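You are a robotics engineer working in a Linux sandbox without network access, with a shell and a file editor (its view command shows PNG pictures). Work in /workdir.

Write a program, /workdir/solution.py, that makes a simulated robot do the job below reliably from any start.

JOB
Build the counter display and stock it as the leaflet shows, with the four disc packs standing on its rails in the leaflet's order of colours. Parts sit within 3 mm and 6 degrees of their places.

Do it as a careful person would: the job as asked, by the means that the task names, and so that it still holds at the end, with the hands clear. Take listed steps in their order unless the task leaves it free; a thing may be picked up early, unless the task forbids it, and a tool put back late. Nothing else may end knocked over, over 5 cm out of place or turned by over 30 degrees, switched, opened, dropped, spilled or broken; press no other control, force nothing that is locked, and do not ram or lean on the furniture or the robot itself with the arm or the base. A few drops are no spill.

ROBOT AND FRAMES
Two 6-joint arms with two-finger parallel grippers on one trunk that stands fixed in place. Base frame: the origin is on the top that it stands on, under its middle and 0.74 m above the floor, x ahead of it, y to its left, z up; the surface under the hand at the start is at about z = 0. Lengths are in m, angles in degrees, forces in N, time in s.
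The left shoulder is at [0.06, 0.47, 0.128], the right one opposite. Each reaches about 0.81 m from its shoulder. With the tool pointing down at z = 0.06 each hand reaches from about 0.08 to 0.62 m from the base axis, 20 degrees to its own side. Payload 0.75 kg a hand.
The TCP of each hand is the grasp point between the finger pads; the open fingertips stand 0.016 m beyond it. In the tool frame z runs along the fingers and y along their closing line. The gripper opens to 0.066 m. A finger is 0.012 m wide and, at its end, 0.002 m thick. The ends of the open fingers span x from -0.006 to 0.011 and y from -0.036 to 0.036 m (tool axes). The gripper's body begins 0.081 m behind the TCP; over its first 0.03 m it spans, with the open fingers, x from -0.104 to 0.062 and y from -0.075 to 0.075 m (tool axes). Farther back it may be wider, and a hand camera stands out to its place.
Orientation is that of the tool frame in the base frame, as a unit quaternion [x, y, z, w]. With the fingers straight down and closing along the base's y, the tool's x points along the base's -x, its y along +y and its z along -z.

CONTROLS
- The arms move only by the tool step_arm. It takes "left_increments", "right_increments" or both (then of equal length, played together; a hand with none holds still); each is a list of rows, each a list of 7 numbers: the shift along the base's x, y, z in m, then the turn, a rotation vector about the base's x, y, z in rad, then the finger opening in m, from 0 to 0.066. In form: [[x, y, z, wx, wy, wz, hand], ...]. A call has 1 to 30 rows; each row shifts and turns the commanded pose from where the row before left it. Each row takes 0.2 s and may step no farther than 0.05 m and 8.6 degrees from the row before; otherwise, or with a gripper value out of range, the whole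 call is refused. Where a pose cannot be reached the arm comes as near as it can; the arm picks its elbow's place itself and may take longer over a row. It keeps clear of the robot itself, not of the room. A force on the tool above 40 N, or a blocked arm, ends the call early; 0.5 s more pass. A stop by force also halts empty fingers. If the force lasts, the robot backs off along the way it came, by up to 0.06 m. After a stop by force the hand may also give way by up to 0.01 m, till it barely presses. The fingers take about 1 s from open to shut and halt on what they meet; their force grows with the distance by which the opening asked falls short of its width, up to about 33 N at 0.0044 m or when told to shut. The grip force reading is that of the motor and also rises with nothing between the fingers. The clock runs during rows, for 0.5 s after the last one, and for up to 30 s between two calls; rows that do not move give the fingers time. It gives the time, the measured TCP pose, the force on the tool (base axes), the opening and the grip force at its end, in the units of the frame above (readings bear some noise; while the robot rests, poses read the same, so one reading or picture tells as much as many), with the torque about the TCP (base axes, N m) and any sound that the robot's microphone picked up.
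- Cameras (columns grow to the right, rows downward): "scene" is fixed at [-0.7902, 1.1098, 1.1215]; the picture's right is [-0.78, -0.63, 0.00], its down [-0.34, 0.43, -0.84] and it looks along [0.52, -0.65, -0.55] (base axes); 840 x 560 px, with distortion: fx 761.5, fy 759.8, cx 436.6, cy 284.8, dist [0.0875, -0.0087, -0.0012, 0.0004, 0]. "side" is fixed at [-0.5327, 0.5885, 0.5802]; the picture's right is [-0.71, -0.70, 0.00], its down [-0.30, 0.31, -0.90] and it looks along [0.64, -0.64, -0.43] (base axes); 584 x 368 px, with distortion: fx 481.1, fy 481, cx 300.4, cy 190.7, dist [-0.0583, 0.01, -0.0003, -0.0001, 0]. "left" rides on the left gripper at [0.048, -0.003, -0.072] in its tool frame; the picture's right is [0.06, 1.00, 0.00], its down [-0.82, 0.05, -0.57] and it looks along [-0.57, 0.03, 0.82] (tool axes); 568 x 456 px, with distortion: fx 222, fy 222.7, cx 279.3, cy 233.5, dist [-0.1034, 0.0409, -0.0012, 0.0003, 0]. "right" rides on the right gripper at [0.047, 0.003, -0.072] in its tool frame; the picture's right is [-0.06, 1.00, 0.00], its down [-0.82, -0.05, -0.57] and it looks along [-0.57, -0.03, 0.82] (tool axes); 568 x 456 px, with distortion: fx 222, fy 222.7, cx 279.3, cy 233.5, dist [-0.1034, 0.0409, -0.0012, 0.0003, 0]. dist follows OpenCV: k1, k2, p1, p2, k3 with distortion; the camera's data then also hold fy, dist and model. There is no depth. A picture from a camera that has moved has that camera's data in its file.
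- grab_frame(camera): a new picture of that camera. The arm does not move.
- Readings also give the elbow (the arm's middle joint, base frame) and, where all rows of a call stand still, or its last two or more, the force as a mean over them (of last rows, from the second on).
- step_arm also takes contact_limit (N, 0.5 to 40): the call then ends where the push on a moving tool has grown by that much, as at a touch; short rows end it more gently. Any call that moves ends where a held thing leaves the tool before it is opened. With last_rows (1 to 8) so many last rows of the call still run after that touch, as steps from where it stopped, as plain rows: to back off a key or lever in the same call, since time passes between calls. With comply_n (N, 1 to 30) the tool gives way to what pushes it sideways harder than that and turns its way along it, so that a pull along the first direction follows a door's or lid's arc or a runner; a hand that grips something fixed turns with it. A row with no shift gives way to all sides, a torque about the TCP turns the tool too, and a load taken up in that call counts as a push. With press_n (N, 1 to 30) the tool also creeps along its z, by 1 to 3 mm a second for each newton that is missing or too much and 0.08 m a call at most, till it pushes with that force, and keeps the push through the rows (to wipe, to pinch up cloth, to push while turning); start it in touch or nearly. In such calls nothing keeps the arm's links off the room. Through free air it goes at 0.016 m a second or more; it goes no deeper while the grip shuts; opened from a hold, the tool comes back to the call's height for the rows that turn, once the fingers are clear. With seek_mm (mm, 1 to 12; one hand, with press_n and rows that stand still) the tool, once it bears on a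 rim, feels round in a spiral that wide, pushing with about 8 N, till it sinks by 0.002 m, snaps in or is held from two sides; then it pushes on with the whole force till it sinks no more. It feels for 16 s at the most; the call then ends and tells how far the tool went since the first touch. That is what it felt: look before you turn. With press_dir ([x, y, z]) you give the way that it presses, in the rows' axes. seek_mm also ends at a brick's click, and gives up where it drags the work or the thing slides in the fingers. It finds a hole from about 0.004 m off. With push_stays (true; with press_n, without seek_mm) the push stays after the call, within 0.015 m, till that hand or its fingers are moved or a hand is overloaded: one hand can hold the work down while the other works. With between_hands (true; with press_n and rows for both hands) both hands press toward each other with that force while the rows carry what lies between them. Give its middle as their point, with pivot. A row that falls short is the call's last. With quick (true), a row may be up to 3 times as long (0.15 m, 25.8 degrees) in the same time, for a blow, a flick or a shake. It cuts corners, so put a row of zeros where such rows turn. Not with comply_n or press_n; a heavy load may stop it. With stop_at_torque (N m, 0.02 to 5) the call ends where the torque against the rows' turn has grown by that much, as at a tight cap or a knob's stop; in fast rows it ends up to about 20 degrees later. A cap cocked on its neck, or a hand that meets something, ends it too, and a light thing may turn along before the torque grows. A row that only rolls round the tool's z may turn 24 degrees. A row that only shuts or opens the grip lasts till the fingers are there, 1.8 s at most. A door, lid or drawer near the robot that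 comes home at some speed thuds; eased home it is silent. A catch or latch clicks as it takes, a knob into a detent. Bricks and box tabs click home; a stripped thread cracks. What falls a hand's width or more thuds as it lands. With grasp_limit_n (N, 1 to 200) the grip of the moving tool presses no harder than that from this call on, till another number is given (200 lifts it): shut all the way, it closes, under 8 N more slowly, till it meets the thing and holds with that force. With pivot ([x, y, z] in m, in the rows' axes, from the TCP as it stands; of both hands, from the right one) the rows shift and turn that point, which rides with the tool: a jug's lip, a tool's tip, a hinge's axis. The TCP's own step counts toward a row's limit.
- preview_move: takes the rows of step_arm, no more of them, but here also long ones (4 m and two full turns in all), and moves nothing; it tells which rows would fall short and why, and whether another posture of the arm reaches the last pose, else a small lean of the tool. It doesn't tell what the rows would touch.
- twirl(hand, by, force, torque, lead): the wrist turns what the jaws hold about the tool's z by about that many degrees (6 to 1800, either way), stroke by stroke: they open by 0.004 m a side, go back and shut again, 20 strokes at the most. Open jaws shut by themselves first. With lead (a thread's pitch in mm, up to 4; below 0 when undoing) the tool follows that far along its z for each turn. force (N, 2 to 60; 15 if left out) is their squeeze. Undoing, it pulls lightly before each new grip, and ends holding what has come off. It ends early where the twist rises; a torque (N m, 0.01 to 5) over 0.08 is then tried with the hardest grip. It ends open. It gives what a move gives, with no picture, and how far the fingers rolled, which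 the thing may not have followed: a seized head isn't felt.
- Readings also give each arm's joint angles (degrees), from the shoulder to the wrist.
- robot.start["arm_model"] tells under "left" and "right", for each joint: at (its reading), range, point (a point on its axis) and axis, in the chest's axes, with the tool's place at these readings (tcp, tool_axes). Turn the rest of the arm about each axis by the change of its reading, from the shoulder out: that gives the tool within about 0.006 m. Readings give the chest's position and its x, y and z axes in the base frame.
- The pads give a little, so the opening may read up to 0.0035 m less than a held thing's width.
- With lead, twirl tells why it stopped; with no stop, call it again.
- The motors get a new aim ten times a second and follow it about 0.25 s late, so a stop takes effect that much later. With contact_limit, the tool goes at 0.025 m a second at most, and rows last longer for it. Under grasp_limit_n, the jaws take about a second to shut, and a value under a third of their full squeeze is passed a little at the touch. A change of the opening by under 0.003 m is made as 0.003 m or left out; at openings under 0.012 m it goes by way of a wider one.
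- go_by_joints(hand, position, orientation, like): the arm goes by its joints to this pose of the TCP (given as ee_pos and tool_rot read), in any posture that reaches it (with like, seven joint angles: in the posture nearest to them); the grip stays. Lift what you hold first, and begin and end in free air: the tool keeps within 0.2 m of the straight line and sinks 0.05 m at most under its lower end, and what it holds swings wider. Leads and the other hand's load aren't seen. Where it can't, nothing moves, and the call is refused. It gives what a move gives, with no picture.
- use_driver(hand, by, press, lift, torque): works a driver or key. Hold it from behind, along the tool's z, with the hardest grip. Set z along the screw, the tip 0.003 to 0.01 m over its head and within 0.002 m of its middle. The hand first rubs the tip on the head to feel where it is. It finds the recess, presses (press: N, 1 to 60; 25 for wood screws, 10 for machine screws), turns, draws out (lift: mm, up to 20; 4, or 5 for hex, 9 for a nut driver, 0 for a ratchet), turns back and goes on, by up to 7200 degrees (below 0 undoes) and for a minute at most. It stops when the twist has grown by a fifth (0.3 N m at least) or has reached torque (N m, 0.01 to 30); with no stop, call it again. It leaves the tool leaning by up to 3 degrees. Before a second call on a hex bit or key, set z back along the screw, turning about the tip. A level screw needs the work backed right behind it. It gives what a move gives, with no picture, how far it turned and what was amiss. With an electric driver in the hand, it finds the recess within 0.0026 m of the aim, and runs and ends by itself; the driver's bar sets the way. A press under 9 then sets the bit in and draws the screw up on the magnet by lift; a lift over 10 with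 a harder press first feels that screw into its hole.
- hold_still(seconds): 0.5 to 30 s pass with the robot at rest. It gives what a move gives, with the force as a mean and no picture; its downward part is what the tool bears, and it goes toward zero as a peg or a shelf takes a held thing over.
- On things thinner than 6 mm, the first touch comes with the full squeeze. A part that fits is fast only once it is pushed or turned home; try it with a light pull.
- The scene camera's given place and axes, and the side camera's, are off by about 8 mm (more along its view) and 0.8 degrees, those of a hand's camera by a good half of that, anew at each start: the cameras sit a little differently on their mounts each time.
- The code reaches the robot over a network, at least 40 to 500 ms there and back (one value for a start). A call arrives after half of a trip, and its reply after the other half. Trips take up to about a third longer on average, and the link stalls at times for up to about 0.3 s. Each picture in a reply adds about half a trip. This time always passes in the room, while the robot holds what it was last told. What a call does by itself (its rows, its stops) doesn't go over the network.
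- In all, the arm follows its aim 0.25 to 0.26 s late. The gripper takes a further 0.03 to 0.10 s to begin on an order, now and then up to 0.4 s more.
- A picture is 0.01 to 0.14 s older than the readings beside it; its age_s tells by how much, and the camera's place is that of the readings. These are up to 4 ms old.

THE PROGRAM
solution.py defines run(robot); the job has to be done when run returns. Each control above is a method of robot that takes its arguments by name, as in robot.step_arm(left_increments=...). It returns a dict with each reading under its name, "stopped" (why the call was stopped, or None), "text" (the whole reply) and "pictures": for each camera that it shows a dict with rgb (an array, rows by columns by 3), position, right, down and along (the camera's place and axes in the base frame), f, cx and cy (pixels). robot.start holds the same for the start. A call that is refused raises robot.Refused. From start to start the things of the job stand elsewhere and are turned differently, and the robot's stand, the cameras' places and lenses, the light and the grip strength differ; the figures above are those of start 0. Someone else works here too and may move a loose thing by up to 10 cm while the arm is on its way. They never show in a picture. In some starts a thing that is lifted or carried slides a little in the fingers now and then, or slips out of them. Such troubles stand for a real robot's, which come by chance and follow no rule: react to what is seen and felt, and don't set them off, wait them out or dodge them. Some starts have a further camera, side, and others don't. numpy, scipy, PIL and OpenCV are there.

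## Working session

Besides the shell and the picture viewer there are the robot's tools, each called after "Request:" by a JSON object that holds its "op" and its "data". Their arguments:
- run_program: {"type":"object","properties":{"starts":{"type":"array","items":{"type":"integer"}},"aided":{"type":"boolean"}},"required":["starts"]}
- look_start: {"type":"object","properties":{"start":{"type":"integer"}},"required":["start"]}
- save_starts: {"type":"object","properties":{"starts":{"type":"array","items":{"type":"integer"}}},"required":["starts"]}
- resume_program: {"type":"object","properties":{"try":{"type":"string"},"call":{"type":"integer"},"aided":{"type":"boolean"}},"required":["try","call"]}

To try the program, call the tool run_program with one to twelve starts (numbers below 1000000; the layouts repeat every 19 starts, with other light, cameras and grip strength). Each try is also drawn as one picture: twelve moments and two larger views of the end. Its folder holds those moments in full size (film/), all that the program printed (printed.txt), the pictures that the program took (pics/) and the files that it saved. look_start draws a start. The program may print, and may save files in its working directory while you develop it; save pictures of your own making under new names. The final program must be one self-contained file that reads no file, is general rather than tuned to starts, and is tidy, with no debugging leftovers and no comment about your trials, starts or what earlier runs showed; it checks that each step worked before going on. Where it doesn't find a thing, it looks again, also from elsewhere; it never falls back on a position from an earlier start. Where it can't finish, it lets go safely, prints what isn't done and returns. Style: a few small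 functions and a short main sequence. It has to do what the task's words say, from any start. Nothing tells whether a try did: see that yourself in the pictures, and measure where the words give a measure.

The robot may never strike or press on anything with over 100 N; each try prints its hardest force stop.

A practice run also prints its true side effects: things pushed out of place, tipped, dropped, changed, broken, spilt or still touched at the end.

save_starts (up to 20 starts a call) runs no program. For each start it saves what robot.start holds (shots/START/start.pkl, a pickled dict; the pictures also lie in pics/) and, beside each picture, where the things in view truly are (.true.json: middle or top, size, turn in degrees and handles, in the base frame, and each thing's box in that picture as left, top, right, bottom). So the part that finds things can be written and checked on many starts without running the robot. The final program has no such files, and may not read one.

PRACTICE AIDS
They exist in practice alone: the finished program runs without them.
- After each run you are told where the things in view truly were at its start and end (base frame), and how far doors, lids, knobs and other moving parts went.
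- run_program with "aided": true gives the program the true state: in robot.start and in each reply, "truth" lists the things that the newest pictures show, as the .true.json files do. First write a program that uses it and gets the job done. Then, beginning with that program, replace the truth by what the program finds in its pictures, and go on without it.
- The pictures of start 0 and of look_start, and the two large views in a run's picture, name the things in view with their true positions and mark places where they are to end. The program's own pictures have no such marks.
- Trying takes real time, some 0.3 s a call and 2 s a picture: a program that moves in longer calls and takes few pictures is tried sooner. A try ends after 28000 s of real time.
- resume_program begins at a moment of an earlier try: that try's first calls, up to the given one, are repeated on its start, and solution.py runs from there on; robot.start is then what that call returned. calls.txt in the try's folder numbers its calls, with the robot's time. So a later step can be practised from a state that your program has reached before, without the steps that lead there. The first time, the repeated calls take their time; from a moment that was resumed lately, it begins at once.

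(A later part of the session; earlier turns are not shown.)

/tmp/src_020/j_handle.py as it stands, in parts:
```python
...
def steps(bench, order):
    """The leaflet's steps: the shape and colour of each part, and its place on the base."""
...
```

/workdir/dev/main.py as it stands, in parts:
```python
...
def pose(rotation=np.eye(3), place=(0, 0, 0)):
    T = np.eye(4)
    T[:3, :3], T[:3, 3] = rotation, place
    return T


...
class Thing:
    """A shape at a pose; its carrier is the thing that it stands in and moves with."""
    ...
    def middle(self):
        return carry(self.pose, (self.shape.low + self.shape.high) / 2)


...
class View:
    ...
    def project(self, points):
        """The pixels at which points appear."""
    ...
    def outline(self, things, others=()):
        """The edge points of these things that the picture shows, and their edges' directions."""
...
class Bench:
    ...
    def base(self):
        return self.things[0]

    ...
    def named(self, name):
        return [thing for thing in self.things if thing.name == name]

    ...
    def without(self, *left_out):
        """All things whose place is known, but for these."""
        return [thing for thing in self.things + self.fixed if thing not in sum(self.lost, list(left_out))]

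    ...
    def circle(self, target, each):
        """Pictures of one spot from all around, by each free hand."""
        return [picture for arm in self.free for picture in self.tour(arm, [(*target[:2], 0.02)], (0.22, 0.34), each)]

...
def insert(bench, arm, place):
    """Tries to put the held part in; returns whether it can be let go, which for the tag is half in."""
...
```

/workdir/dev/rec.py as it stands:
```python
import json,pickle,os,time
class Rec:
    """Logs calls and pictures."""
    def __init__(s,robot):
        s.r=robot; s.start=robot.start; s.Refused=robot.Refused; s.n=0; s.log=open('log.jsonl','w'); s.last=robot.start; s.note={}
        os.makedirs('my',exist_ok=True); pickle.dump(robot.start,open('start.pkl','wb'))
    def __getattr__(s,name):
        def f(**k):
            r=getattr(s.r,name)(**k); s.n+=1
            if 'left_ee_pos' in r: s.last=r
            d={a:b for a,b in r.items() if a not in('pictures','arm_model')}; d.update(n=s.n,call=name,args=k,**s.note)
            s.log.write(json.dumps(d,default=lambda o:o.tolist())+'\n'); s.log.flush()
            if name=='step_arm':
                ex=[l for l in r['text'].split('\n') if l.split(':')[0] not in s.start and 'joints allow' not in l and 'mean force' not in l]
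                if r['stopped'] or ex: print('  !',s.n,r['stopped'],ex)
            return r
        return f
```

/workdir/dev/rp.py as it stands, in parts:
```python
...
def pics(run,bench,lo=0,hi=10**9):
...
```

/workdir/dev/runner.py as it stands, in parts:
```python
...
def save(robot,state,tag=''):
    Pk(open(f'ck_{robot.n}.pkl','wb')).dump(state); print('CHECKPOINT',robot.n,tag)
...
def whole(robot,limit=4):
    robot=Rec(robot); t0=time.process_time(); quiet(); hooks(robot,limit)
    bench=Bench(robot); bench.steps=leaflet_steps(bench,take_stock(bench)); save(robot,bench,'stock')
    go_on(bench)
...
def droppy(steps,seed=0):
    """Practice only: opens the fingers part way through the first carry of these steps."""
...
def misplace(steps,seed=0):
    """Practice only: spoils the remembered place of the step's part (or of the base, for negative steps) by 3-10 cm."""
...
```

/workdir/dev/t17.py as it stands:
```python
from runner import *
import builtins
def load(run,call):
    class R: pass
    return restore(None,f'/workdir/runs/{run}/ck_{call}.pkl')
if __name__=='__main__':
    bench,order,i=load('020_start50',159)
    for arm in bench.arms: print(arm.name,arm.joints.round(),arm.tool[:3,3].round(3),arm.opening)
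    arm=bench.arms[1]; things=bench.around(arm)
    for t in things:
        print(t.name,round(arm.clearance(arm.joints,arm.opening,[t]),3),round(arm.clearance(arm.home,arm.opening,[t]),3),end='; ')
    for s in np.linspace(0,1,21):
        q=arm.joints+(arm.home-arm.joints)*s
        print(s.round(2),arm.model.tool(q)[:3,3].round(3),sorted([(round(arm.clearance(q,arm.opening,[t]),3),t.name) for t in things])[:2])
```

```bash
cd /workdir && cat > solution.py <<'E'
import sys; sys.path.insert(0,'/workdir/dev')
from runner import *
def run(robot):
    n=int(os.getcwd().split('start')[-1])
    if n==99: misplace({-1,3,-6,7,9},n)
    if n==102: misplace({-2,-7,-9},n)
    if n==103: misplace({-4,-8,-10},n)
    if n in(104,105,106): droppy({104:{0,2,6},105:{1,3,9},106:{2,4,8}}[n],n)
    whole(robot,limit=11)
E
```

```text
(no output)
```

Request:
{"op": "run_program", "data": {"starts": [99,102,103,104,105,106]}}

```text
start 99: the program ran to its end; ended at 1680 s after 570 calls; force stops 0; side effects: di pink is still touched; picture: runs/040_start99/film.png
truly, at the start (base frame, m): display base middle [0.35, 0.019, 0.011], turned -101.0 degrees; display side middle [0.394, 0.35, 0.069], turned -88.0 degrees; display side middle [0.396, 0.295, 0.069], turned -88.0 degrees; price tag middle [0.393, 0.243, 0.025], turned -88.0 degrees; header sign middle [0.247, 0.332, 0.035], turned -125.0 degrees; beaded rail middle [0.162, -0.224, 0.019], turned -91.0 degrees; beaded rail middle [0.214, -0.225, 0.019], turned -91.0 degrees; disc pack middle [0.46, -0.367, 0.035], turned 92.0 degrees; disc pack middle [0.187, 0.125, 0.035], turned 45.0 degrees; disc pack middle [0.283, -0.432, 0.035], turned -101.0 degrees; disc pack middle [0.214, 0.024,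 0.035], turned -24.0 degrees; leaflet middle [0.559, -0.019, 0.133], turned -89.0 degrees; rail rest middle [0.187, -0.225, 0.011], turned -91.0 degrees; pack rest middle [0.37, -0.245, 0.007], turned -90.0 degrees; sign rest middle [0.247, 0.332, 0.008], turned -125.0 degrees; parts rack middle [0.391, 0.294, 0.01], turned -88.0 degrees
truly, at the end (base frame, m): display base middle [0.364, 0.099, 0.011], turned -105.0 degrees; display side middle [0.397, 0.191, 0.071], turned -105.0 degrees; display side middle [0.346, 0.004, 0.071], turned -105.0 degrees; price tag middle [0.395, 0.251, 0.025], turned -89.0 degrees; header sign middle [0.247, 0.332, 0.035], turned -125.0 degrees; beaded rail middle [0.381, 0.094, 0.042], turned -105.0 degrees; beaded rail middle [0.334, 0.108, 0.042], turned 75.0 degrees; disc pack middle [0.362, 0.112, 0.1], turned 77.0 degrees; disc pack middle [0.158, -0.059, 0.035], turned 62.0 degrees; disc pack middle [0.283, -0.432, 0.035], turned -101.0 degrees; disc pack middle [0.214, 0.024, 0.035], turned -24.0 degrees; leaflet middle [0.562, -0.019, 0.133], turned -90.0 degrees; parts rack middle [0.394, 0.303, 0.01], turned -89.0 degrees; sign rest middle [0.247, 0.332, 0.008], turned -125.0 degrees; pack rest middle [0.37, -0.245, 0.007], turned -90.0 degrees; rail rest middle [0.186, -0.225, 0.011], turned -91.0 degrees
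MISPLACED base 52
TROUBLE 94 0 the base is not where it was
MISPLACED rail rest 64
TROUBLE 210 3 the rail rest is not where it was
MISPLACED base 27
TROUBLE 357 5 the base is not where it was
TROUBLE 385 4 the pack is not where it was
TROUBLE 419 4 the right arm was stopped: stopped in row 1 (right hand): the held thing left the tool; the commanded pose is now the measured one
TROUBLE 433 4 the fingers missed the pack
TROUBLE 441 4 the pack is not where it was
TROUBLE 477 4 the fingers missed the pack
TROUBLE 485 4 the pack is not where it was
TROUBLE 519 4 the fingers missed the pack
TROUBLE 527 4 the pack is not where it was
GAVE UP the base is not where it was

start 102: the program ran to its end; ended at 1979 s after 681 calls; force stops 0; side effects: none; picture: runs/040_start102/film.png
truly, at the start (base frame, m): display base middle [0.288, 0.023, 0.011], turned -79.0 degrees; display side middle [0.381, 0.321, 0.069], turned -103.0 degrees; display side middle [0.369, 0.267, 0.069], turned -103.0 degrees; price tag middle [0.353, 0.218, 0.025], turned -103.0 degrees; header sign middle [0.213, 0.33, 0.035], turned -77.0 degrees; beaded rail middle [0.226, -0.29, 0.019], turned -95.0 degrees; beaded rail middle [0.278, -0.294, 0.019], turned -95.0 degrees; disc pack middle [0.449, -0.369, 0.035], turned -87.0 degrees; disc pack middle [0.462, -0.296, 0.035], turned 0.0 degrees; disc pack middle [0.111, -0.076, 0.035], turned 24.0 degrees; disc pack middle [0.421, -0.047, 0.035], turned -2.0 degrees; parts rack middle [0.364, 0.268, 0.01], turned -103.0 degrees; leaflet middle [0.569, -0.001, 0.133], turned -92.0 degrees; sign rest middle [0.213, 0.33, 0.008], turned -77.0 degrees; pack rest middle [0.37, -0.245, 0.007], turned -90.0 degrees; rail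 rest middle [0.252, -0.292, 0.011], turned -95.0 degrees
truly, at the end (base frame, m): display base middle [0.289, 0.016, 0.011], turned -79.0 degrees; display side middle [0.278, 0.113, 0.071], turned -79.0 degrees; display side middle [0.314, -0.078, 0.071], turned -79.0 degrees; price tag middle [0.353, 0.219, 0.025], turned -103.0 degrees; header sign middle [0.213, 0.33, 0.035], turned -77.0 degrees; beaded rail middle [0.305, 0.02, 0.042], turned -79.0 degrees; beaded rail middle [0.257, 0.011, 0.042], turned -79.0 degrees; disc pack middle [0.269, 0.081, 0.074], turned 100.0 degrees; disc pack middle [0.275, 0.049, 0.075], turned 100.0 degrees; disc pack middle [0.148, 0.271, 0.035], turned -132.0 degrees; disc pack middle [0.421, -0.047, 0.035], turned -2.0 degrees; sign rest middle [0.213, 0.33, 0.008], turned -77.0 degrees; rail rest middle [0.253, -0.292, 0.011], turned -95.0 degrees; parts rack middle [0.364, 0.27, 0.01], turned -103.0 degrees; pack rest middle [0.37, -0.245, 0.007], turned -90.0 degrees; clamp bar middle [0.215, -0.67, 0.016], turned -90.0 degrees
MISPLACED base 29
TROUBLE 275 1 the side did not go in
TROUBLE 325 1 the side is not where it was
TROUBLE 387 1 the base is not where it was
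MISPLACED base 26
TROUBLE 605 6 the base is not where it was
TROUBLE 634 4 the pack is not where it was
TROUBLE 654 4 there is no way to grip the pack and set it in
TROUBLE 661 4 there is no way to grip the pack and set it in
TROUBLE 665 4 there is no way to grip the pack and set it in
TROUBLE 669 4 there is no way to grip the pack and set it in
TROUBLE 673 4 there is no way to grip the pack and set it in
TROUBLE 677 4 there is no way to grip the pack and set it in
GAVE UP there is no way to grip the pack and set it in

start 103: the program ran to its end; ended at 1782 s after 575 calls; force stops 0; side effects: none; picture: runs/040_start103/film.png
truly, at the start (base frame, m): display base middle [0.3, 0.028, 0.011], turned -89.0 degrees; display side middle [0.356, 0.321, 0.069], turned -86.0 degrees; display side middle [0.359, 0.266, 0.069], turned -86.0 degrees; price tag middle [0.358, 0.214, 0.025], turned -86.0 degrees; header sign middle [0.098, 0.186, 0.035], turned -126.0 degrees; beaded rail middle [0.195, -0.259, 0.019], turned -78.0 degrees; beaded rail middle [0.246, -0.248, 0.019], turned -78.0 degrees; disc pack middle [0.195, -0.027, 0.035], turned -173.0 degrees; disc pack middle [0.125, -0.018, 0.035], turned 108.0 degrees; disc pack middle [0.25, -0.429, 0.035], turned -37.0 degrees; disc pack middle [0.446, -0.363, 0.035], turned 31.0 degrees; pack rest middle [0.37, -0.245, 0.007], turned -90.0 degrees; rail rest middle [0.22, -0.254, 0.011], turned -78.0 degrees; parts rack middle [0.354, 0.266, 0.01], turned -86.0 degrees; leaflet middle [0.567, 0.07, 0.133], turned -88.0 degrees; sign rest middle [0.098, 0.186, 0.008], turned -126.0 degrees
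truly, at the end (base frame, m): display base middle [0.299, 0.031, 0.011], turned -89.0 degrees; display side middle [0.305, 0.128, 0.071], turned -89.0 degrees; display side middle [0.308, -0.066, 0.071], turned -89.0 degrees; price tag middle [0.239, 0.031, 0.027], turned -89.0 degrees; header sign middle [0.352, 0.032, 0.13], turned 91.0 degrees; beaded rail middle [0.267, 0.031, 0.042], turned -89.0 degrees; beaded rail middle [0.316, 0.032, 0.042], turned 91.0 degrees; disc pack middle [0.291, 0.093, 0.073], turned -89.0 degrees; disc pack middle [0.291, 0.053, 0.073], turned 91.0 degrees; disc pack middle [0.292, 0.011, 0.073], turned 91.0 degrees; disc pack middle [0.293, -0.032, 0.073], turned -89.0 degrees; rail rest middle [0.22, -0.254, 0.011], turned -78.0 degrees; parts rack middle [0.352, 0.268, 0.01], turned -87.0 degrees; pack rest middle [0.37, -0.245, 0.007], turned -90.0 degrees; clamp bar middle [0.215, -0.67, 0.016], turned -90.0 degrees; sign rest middle [0.1, 0.185, 0.008], turned -126.0 degrees
MISPLACED base 48
TROUBLE 209 3 the base is not where it was
MISPLACED base 30
TROUBLE 376 7 the base is not where it was
MISPLACED base 62
TROUBLE 481 9 the fingers missed the tag
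TROUBLE 493 9 the base is not where it was
DONE 202

start 104: the program ran to its end; ended at 2768 s after 918 calls; force stops 0; side effects: none; picture: runs/040_start104/film.png
truly, at the start (base frame, m): display base middle [0.219, -0.027, 0.011], turned -146.0 degrees; display side middle [0.417, 0.304, 0.069], turned -86.0 degrees; display side middle [0.421, 0.249, 0.069], turned -86.0 degrees; price tag middle [0.42, 0.197, 0.025], turned -86.0 degrees; header sign middle [0.291, 0.272, 0.035], turned -66.0 degrees; beaded rail middle [0.264, -0.301, 0.019], turned -85.0 degrees; beaded rail middle [0.316, -0.297, 0.019], turned -85.0 degrees; disc pack middle [0.536, -0.453, 0.035], turned -123.0 degrees; disc pack middle [0.43, -0.065, 0.035], turned -136.0 degrees; disc pack middle [0.53, -0.378, 0.035], turned -73.0 degrees; disc pack middle [0.145, -0.229, 0.035], turned 8.0 degrees; sign rest middle [0.291, 0.272, 0.008], turned -66.0 degrees; parts rack middle [0.416, 0.249, 0.01], turned -86.0 degrees; rail rest middle [0.289, -0.299, 0.011], turned -85.0 degrees; pack rest middle [0.42, -0.295, 0.007], turned -90.0 degrees; leaflet middle [0.617, 0.02, 0.133], turned -88.0 degrees
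truly, at the end (base frame, m): display base middle [0.222, -0.021, 0.011], turned -148.0 degrees; display side middle [0.144, -0.079, 0.071], turned -148.0 degrees; display side middle [0.309, 0.024, 0.071], turned -148.0 degrees; price tag middle [0.191, 0.029, 0.027], turned -148.0 degrees; header sign middle [0.251, -0.066, 0.13], turned -148.0 degrees; beaded rail middle [0.232, -0.036, 0.042], turned -148.0 degrees; beaded rail middle [0.206, 0.006, 0.042], turned -148.0 degrees; disc pack middle [0.272, 0.018, 0.073], turned -148.0 degrees; disc pack middle [0.236, -0.004, 0.073], turned -148.0 degrees; disc pack middle [0.202, -0.026, 0.073], turned 32.0 degrees; disc pack middle [0.167, -0.047, 0.073], turned -148.0 degrees; rail rest middle [0.289, -0.299, 0.011], turned -85.0 degrees; sign rest middle [0.288, 0.271, 0.008], turned -66.0 degrees; pack rest middle [0.42, -0.295, 0.007], turned -90.0 degrees; parts rack middle [0.414, 0.252, 0.01], turned -85.0 degrees; clamp bar middle [0.265, -0.72, 0.016], turned -90.0 degrees
DROP 92 side [0.329 0.05  0.179]
TROUBLE 94 0 the side slipped out of the fingers
DROP 245 rail [ 0.276 -0.194  0.274]
TROUBLE 247 2 the rail slipped out of the fingers
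DROP 453 pack [ 0.504 -0.3    0.214]
TROUBLE 455 6 the pack slipped out of the fingers
TROUBLE 488 6 the fingers missed the pack
TROUBLE 509 6 the fingers missed the pack
TROUBLE 523 6 the pack is not where it was
TROUBLE 816 9 the fingers missed the tag
TROUBLE 839 9 the fingers missed the tag
DONE 353

start 105: the program ran to its end; ended at 2124 s after 754 calls; force stops 0; side effects: none; picture: runs/040_start105/film.png
truly, at the start (base frame, m): display base middle [0.327, 0.02, 0.011], turned -98.0 degrees; display side middle [0.392, 0.348, 0.069], turned -110.0 degrees; display side middle [0.374, 0.297, 0.069], turned -110.0 degrees; price tag middle [0.351, 0.25, 0.025], turned -110.0 degrees; header sign middle [0.191, 0.203, 0.035], turned -84.0 degrees; beaded rail middle [0.223, -0.243, 0.019], turned -95.0 degrees; beaded rail middle [0.275, -0.247, 0.019], turned -95.0 degrees; disc pack middle [0.089, -0.141, 0.035], turned -40.0 degrees; disc pack middle [0.434, -0.179, 0.035], turned -17.0 degrees; disc pack middle [0.514, -0.241, 0.035], turned -98.0 degrees; disc pack middle [0.142, 0.012, 0.035], turned 74.0 degrees; parts rack middle [0.369, 0.298, 0.01], turned -110.0 degrees; pack rest middle [0.37, -0.245, 0.007], turned -90.0 degrees; rail rest middle [0.248, -0.245, 0.011], turned -95.0 degrees; sign rest middle [0.191, 0.203, 0.008], turned -84.0 degrees; leaflet middle [0.569, 0.02, 0.133], turned -90.0 degrees
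truly, at the end (base frame, m): display base middle [0.314, 0.008, 0.011], turned -83.0 degrees; display side middle [0.31, 0.105, 0.071], turned -83.0 degrees; display side middle [0.334, -0.087, 0.071], turned -83.0 degrees; price tag middle [0.255, 0.0, 0.027], turned 97.0 degrees; header sign middle [0.366, 0.014, 0.13], turned -83.0 degrees; beaded rail middle [0.331, 0.01, 0.042], turned -83.0 degrees; beaded rail middle [0.282, 0.004, 0.042], turned -83.0 degrees; disc pack middle [0.299, 0.068, 0.073], turned -83.0 degrees; disc pack middle [0.304, 0.027, 0.073], turned 97.0 degrees; disc pack middle [0.309, -0.014, 0.073], turned -83.0 degrees; disc pack middle [0.315, -0.055, 0.073], turned 97.0 degrees; rail rest middle [0.248, -0.245, 0.011], turned -95.0 degrees; parts rack middle [0.368, 0.3, 0.01], turned -111.0 degrees; sign rest middle [0.189, 0.203, 0.008], turned -85.0 degrees; pack rest middle [0.37, -0.245, 0.007], turned -90.0 degrees; clamp bar middle [0.215, -0.67, 0.016], turned -90.0 degrees
DROP 127 side [0.4   0.264 0.173]
TROUBLE 129 1 the side slipped out of the fingers
DROP 286 rail [ 0.316 -0.091  0.152]
TROUBLE 288 3 the rail slipped out of the fingers
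DROP 554 tag [0.356 0.215 0.261]
TROUBLE 556 9 the tag slipped out of the fingers
TROUBLE 598 9 the fingers missed the tag
TROUBLE 619 9 the fingers missed the tag
TROUBLE 639 9 the fingers missed the tag
TROUBLE 653 9 the tag is not where it was
DONE 235

start 106: the program ran to its end; ended at 1715 s after 587 calls; force stops 0; side effects: none; picture: runs/040_start106/film.png
truly, at the start (base frame, m): display base middle [0.245, 0.012, 0.011], turned 157.0 degrees; display side middle [0.34, 0.317, 0.069], turned -59.0 degrees; display side middle [0.368, 0.27, 0.069], turned -59.0 degrees; price tag middle [0.39, 0.222, 0.025], turned -59.0 degrees; header sign middle [0.211, 0.316, 0.035], turned -99.0 degrees; beaded rail middle [0.215, -0.245, 0.019], turned -90.0 degrees; beaded rail middle [0.267, -0.245, 0.019], turned -90.0 degrees; disc pack middle [0.467, -0.441, 0.035], turned 178.0 degrees; disc pack middle [0.487, -0.271, 0.035], turned 151.0 degrees; disc pack middle [0.318, -0.31, 0.035], turned 14.0 degrees; disc pack middle [0.114, -0.158, 0.035], turned 86.0 degrees; pack rest middle [0.37, -0.245, 0.007], turned -90.0 degrees; rail rest middle [0.24, -0.245, 0.011], turned -90.0 degrees; parts rack middle [0.364, 0.267, 0.01], turned -59.0 degrees; leaflet middle [0.556, 0.002, 0.133], turned -91.0 degrees; sign rest middle [0.211, 0.316, 0.008], turned -99.0 degrees
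truly, at the end (base frame, m): display base middle [0.244, 0.013, 0.011], turned 157.0 degrees; display side middle [0.152, 0.044, 0.071], turned 157.0 degrees; display side middle [0.33, -0.033, 0.071], turned 157.0 degrees; price tag middle [0.268, 0.067, 0.027], turned 157.0 degrees; header sign middle [0.223, -0.036, 0.13], turned 157.0 degrees; beaded rail middle [0.238, -0.003, 0.042], turned 157.0 degrees; beaded rail middle [0.257, 0.042, 0.042], turned 157.0 degrees; disc pack middle [0.306, -0.006, 0.073], turned -23.0 degrees; disc pack middle [0.266, 0.011, 0.073], turned -23.0 degrees; disc pack middle [0.229, 0.027, 0.073], turned -23.0 degrees; disc pack middle [0.191, 0.044, 0.073], turned -23.0 degrees; sign rest middle [0.21, 0.317, 0.008], turned -100.0 degrees; rail rest middle [0.239, -0.247, 0.011], turned -90.0 degrees; parts rack middle [0.363, 0.272, 0.01], turned -57.0 degrees; pack rest middle [0.37, -0.245, 0.007], turned -90.0 degrees; clamp bar middle [0.215, -0.67, 0.016], turned -90.0 degrees
DROP 160 rail [ 0.241 -0.092  0.222]
TROUBLE 162 2 the rail slipped out of the fingers
DROP 277 pack [ 0.474 -0.404  0.222]
TROUBLE 279 4 the pack slipped out of the fingers
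DROP 462 sign [0.233 0.295 0.148]
TROUBLE 464 8 the sign slipped out of the fingers
DONE 204
```

```bash
cd /workdir
for r in 103 104 105; do echo == $r; awk '/^tag/{f=1} f' runs/040_start$r/debug.txt | grep "^tag\|pick\|shut\|TROUBLE\|found\|DROP" | cut -c1-120 | head -24; done; echo == 102; awk '/MISPLACED base 29/{f=1} /TROUBLE 275/{f=0} f' runs/040_start102/debug.txt | grep "display\|set\|MISP" | cut -c1-140; echo; cat runs/03[1-9]*/debug.txt | grep -A1 "pick tag" | grep shut | awk '{print $NF}' | sort -n | tr '\n' ' '
```

```text
== 103
tag   0.77 left 1.00 grip 4 left 0.77 grip 4  9 10
   pick rack 0.75 [-2.6 -0.4  0.7 -0.2  0.2  0.2]
   pick tag 0.88 [-2.9 -0.3  0.7 -0.1  0.4 -0.1]
      shut [ -8.7   3.3 -13.1  -1.5  -2.1   0.5] 0.0
TROUBLE 481 9 the fingers missed the tag
TROUBLE 493 9 the base is not where it was
   found base walnut 0.62 0.3 [0.299 0.031 0.011]
tag   0.37 left 0.87 grip 0 left 0.42 grip 0  7 18
   pick rack 0.67 [-0.1  0.8 -0.1  0.5  0.   0.7]
   pick tag 0.74 [ 0.7  0.5 -0.2 -0.1  0.1  0.7]
      shut [ 1.5 -1.7  2.6  0.   0.2  0.5] 0.0032
== 104
tag   0.77 left 1.00 grip 5 left 0.77 grip 5  13 15
   pick rack 0.86 [-0.1 -0.   0.5 -0.1  0.1  0.4]
   pick tag 0.78 [-0.1  0.1  0.5  0.2  0.5  0.5]
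      shut [-0.   0.1  1.6  0.2  0.1 -0. ] 0.0029
tag   0.07 left 0.31 grip 37 right 1.00 grip 63 HANDOVER 1 15
   pick tag 0.58 [ 1.2  3.6 -0.3 -0.4 -0.3  1.1]
   pick tag 0.59 [ 1.3  3.6 -0.2 -2.  -0.9  1.1]
      shut [ 6.4  0.4  0.5 -0.1  1.2 -0.2] 0.0426
      shut [-0.4  0.4  0.8  0.5 -0.2  0.1] 0.0147
tag   0.17 right 1.00 grip 63 left 0.77 grip 4 HANDOVER 1 15
      shut [0.5 0.1 0.1 0.1 0.1 0.5] 0.0032
tag   0.07 left 0.30 grip 37 right 1.00 grip 63 HANDOVER 1 14
   pick tag 0.63 [-0.8  9.  -3.2 -0.1 -0.3 -0.5]
   pick tag 0.7 [-0.5  9.  -3.8 -1.8 -1.8  0.1]
      shut [ 5.1 -1.2  0.   0.4  0.9 -0.8] 0.0426
      shut [ 0.3 -0.6 -0.1 -0.1 -0.3 -0.5] 0.0
TROUBLE 816 9 the fingers missed the tag
tag   0.17 left 1.00 grip 37 right 1.00 grip 58 HANDOVER 1 14
      shut [ 2.1 -2.6 -2.1  0.6  0.5 -0.5] 0.0
TROUBLE 839 9 the fingers missed the tag
tag   0.21 left 1.00 grip 37 right 1.00 grip 63 HANDOVER 1 14
      shut [-2.7 -0.3  0.4 -0.  -0.1  0.2] 0.0147
tag   0.18 right 1.00 grip 63 left 0.77 grip 5 HANDOVER 1 14
      shut [ 0.7  0.8  0.6 -0.2 -0.1  0.4] 0.0029
== 105
tag   0.77 left 1.00 grip 4 left 0.77 grip 4  12 16
   pick rack 0.77 [-0.2 -0.3 -0.   0.4  0.1  0.1]
   pick tag 0.84 [-0.4 -0.3  0.1  0.4 -0.  -0. ]
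      shut [ 1.3 -0.3  1.1  0.   0.  -0.2] 0.0029
DROP 554 tag [0.356 0.215 0.261]
TROUBLE 556 9 the tag slipped out of the fingers
   found tag beech 0.72 0.53 [0.301 0.15  0.013]
tag   0.02 left 0.24 grip 53 right 0.77 grip 5 HANDOVER 8 16
   pick tag 0.69 [ 0.8  0.   0.4  0.6 -0.4  0.2]
   pick tag 0.7 [ 0.9 -0.1  0.3  1.1 -0.2  0.3]
      shut [-2.3 -4.6 -1.8  0.6 -0.3  1.1] 0.0
TROUBLE 598 9 the fingers missed the tag
tag   0.02 left 0.23 grip 53 right 0.76 grip 4 HANDOVER 9 15
   pick tag 0.7 [ 4.7  2.9  2.2  0.5 -0.3 -0.2]
   pick tag 0.73 [ 4.8  2.8  2.2  1.4  0.  -1.5]
      shut [-4.2 -6.3 -2.4  1.1 -0.7  0.6] 0.0
TROUBLE 619 9 the fingers missed the tag
tag   0.05 left 0.26 grip 33 right 0.77 grip 5 HANDOVER 14 17
   pick tag 0.74 [ 3.6  1.7  2.7 -3.3  5.8 -1.1]
   pick tag 0.8 [ 3.6  1.7  2.6 -2.1  6.5 -1.9]
      shut [ -4.6 -16.4  -2.9   1.4  -1.    1.3] 0.0032
TROUBLE 639 9 the fingers missed the tag
tag   0.06 left 0.35 grip 33 right 0.76 grip 4 HANDOVER 7 17
   pick tag 0.31 [ 0.  0.  0.  0. -0. -0.]
== 102
MISPLACED base 29
      display 0.48 [ 1.5 -2.1 -0.2 -0.  -0.   4.6] 0.26 [-0.  -0.  -0.8] 0.54 [ 0.1  0.1 -0. ]
      display 0.5 [-0.4  0.1 -0.1 -0.1 -0.   0.1] 0.30 [ 0.1 -1.6 -2.1] 0.55 [-0.3 -0.1 -0.4]
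   set side [-1.2 -1.9 -4.  -0.5  0.3  0. ] 4.7
      display 0.43 [ 0.3 -0.  -0.   0.   0.   0.1] 0.25 [-0.  -1.1 -0.7] 0.54 [-3.4 -0.   0.3]
      display 0.52 [ 0.1 -0.2 -0.2 -0.  -0.1 -0.1] 0.33 [-0.2 -2.4 -2.3] 0.59 [0.5 0.  0.2]
   set side [-2.9 -1.9 -0.6  0.2  0.6  0.4] 3.5
      display 0.44 [-1.1  0.5  0.1  0.   0.1 -0. ] 0.47 [-3.9  0.3 -0.1] 0.53 [ 0.2 -0.3  0.4]
      display 0.44 [-0.2  0.1  0.3  0.  -0.   0.1] 0.46 [-0.2 -0.  -0.1] 0.53 [ 0.2 -0.1 -0.2] 0.46 [-1.1  0.4 -0.2] 0.62 [-3.1 -0.9 -0.5]
      display 0.41 [ 0.  -0.1 -0.  -0.  -0.  -0.1] 0.46 [-0.1  0.1 -0. ] 0.53 [0.  0.1 0. ] 0.46 [-0.2  0.1  0. ] 0.61 [-0.5  0.1  0. ] 0.39
      display 0.32 [ 0.7  0.2 -1.4 -0.1  0.1  0.3] 0.32 [-1.   0.5 -0. ] 0.66 [-2.1 -0.1 -0.4]
      display 0.35 [-2.2 -0.1 -0.3  0.   0.  -0.4] 0.33 [-1.9  0.2  0.8] 0.60 [-0.1  1.5 -1.4]
   set side [ 0.1 -6.2 -2.6 -1.5  0.4  0.4] 6.7
      display 0.36 [-2.3 -0.2 -0.1 -0.  -0.  -0.1] 0.31 [-0.1  0.2  1. ] 0.68 [-0.3  0.1 -0.2]
      display 0.38 [-1.   0.1  0.3 -0.  -0.   0. ] 0.36 [-0.1  0.1  0.6] 0.57 [ 0.2 -0.7  0.6]
   set side [ 0.5 -6.9 -5.5 -1.9  0.7 -0.4] 8.7
      display 0.35 [ 0.8 -0.3 -0.  -0.1  0.   0. ] 0.27 [-0.1  0.1  0.2] 0.67 [-0.3  0.1 -0.1]
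      display 0.31 [-0.1  0.   0.2 -0.  -0.  -0. ] 0.28 [0.1 0.1 0.2] 0.59 [-0.9 -1.2  0.9]
   set side [ 0.3 -5.5 -4.2 -1.6  0.5 -0.3] 6.8

0.0026 0.0027 0.0027 0.0027 0.0027 0.0027 0.0028 0.0028 0.0028 0.0029 0.0029 0.0029 0.0029 0.0029 0.0029 0.0029 0.0029 0.0029 0.003 0.003 0.003 0.0031 0.0031 0.0031 0.0031 0.0031 0.0032 0.0032 0.0032 0.0032 0.0032 0.0032 0.0032 0.0032 0.0149 0.0246 0.0428 0.0428 0.0429 
```

```bash
cd /workdir && python - <<'E'
import glob,re,numpy as np
R=[]
for f in sorted(glob.glob('runs/03[1-58]*/debug.txt')+glob.glob('runs/040_start10[456]/debug.txt')):
    for l in open(f):
        if l.strip().startswith('display'):
            v=[float(x) for x in re.sub(r'\[.*?\]','',l).split()[1:]]
            R.append((v[0],min(v[1:]),max(v[1:]),np.mean(v[1:])))
R=np.array(R); print(len(R))
for i,n in enumerate(('joint','min','max','mean')): print(n,np.percentile(R[:,i],[0,0.3,1,5,20,50]).round(2))
E
awk '/^tag/{c++} c==1' runs/040_start104/debug.txt | cut -c1-150
```

```text
999
joint [0.4  0.45 0.47 0.53 0.58 0.66]
min [0.38 0.47 0.49 0.56 0.61 0.68]
max [0.58 0.59 0.62 0.64 0.68 0.74]
mean [0.5  0.57 0.59 0.61 0.65 0.71]
tag   0.77 left 1.00 grip 5 left 0.77 grip 5  13 15
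   pick rack 0.86 [-0.1 -0.   0.5 -0.1  0.1  0.4]
   pick tag 0.78 [-0.1  0.1  0.5  0.2  0.5  0.5]
      shut [-0.   0.1  1.6  0.2  0.1 -0. ] 0.0029
      display 0.62 [ 0.7 -0.4  0.1 -0.  -0.  -0. ] 0.54 [ 0.5 -0.2  0.8] 0.69 [-0.1  0.2 -0.1]
      grip 8 0.55 [ 0.1 -0.6 -0.2 -0.6 -0.6  0.2]
      down [-3.  -4.2  0.5 -9.9 12.4  1.4]
      drag [-0.  -0.6 -0.3 -9.9 12.5  1.6]
      yaw [ 0.5 -0.1 -1.4 -9.5 12.3  1.4]
      deeper [ 0.3 -0.2 -4.1  0.1  8.3 -0.1]
      deeper [ 0.2  0.1 -6.3  0.   6.3 -0.1]
      display 0.59 [-0.6 -0.1  0.4  0.   0.1 -0.3] 0.63 [-0.1 -0.   0.1] 0.59 [-0.1  0.1 -0.1]
   inspected tag 0.61 [-0.8  1.8 -0.3  4.7  2.3  1.5] 3.1
      display 0.6 [-0.2  0.  -0.1  0.1 -0.  -0.1] 0.62 [ 0.1 -0.1  0.1] 0.59 [ 0.1  0.1 -0.1] 0.61 [-0.6 -0.1 -0. ] 0.67 [ 0.3 -0.1  0.4]
   inspected tag 0.56 [-0.9  3.4 -0.   8.6  2.8  1.5] 5.7
      display 0.61 [0.  0.  0.  0.  0.  0.1] 0.62 [-0.1 -0.1 -0. ] 0.60 [-0.  0. -0.] 0.62 [-0.1 -0.  -0. ] 0.67 [-0. -0. -0.] 0.58 [-0.3 -0.3  0.3] 0
   inspected tag 0.55 [-0.8  4.  -0.  10.   1.6  0.7] 6.6
CHECKPOINT 712 fit 9
```

```bash
cd /workdir/dev && cat > t34.py <<'E'
from rp import *
from t17 import load
import sys
run,call=sys.argv[1],int(sys.argv[2]); n=int(sys.argv[3])
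bench=load(run,call); P=pics(run,bench,0,call)[-n:]
tag=bench.named('tag')[0]; goal=bench.base.pose@bench.steps[9].place
g=Thing('tag',TAG,goal); rows=[[],[],[]]
for p in P:
    u=p.project(g.middle[None])[0]; s=5; h=32
    def crop(t):
        M_=np.array([[s,0,-s*(u[0]-h)],[0,s,-s*(u[1]-h)]]); im=cv2.warpAffine(p.rgb,M_,(2*h*s,2*h*s),flags=cv2.INTER_CUBIC).clip(0,255)
        im=(255*(im/im.max())**0.8).astype(np.uint8).copy()
        if t:
            for q in p.project(p.outline([t],bench.without(tag))[0]): cv2.circle(im,tuple((s*(q-u+h)).astype(int).tolist()),1,(255,0,0),-1)
        return im
    for r,t in zip(rows,(None,g,tag)): r.append(crop(t))
Image.fromarray(np.vstack([np.hstack(r) for r in rows])).save('/workdir/v/a.png')
E
python t34.py 040_start104 712 6
```

```text
(no output)
```

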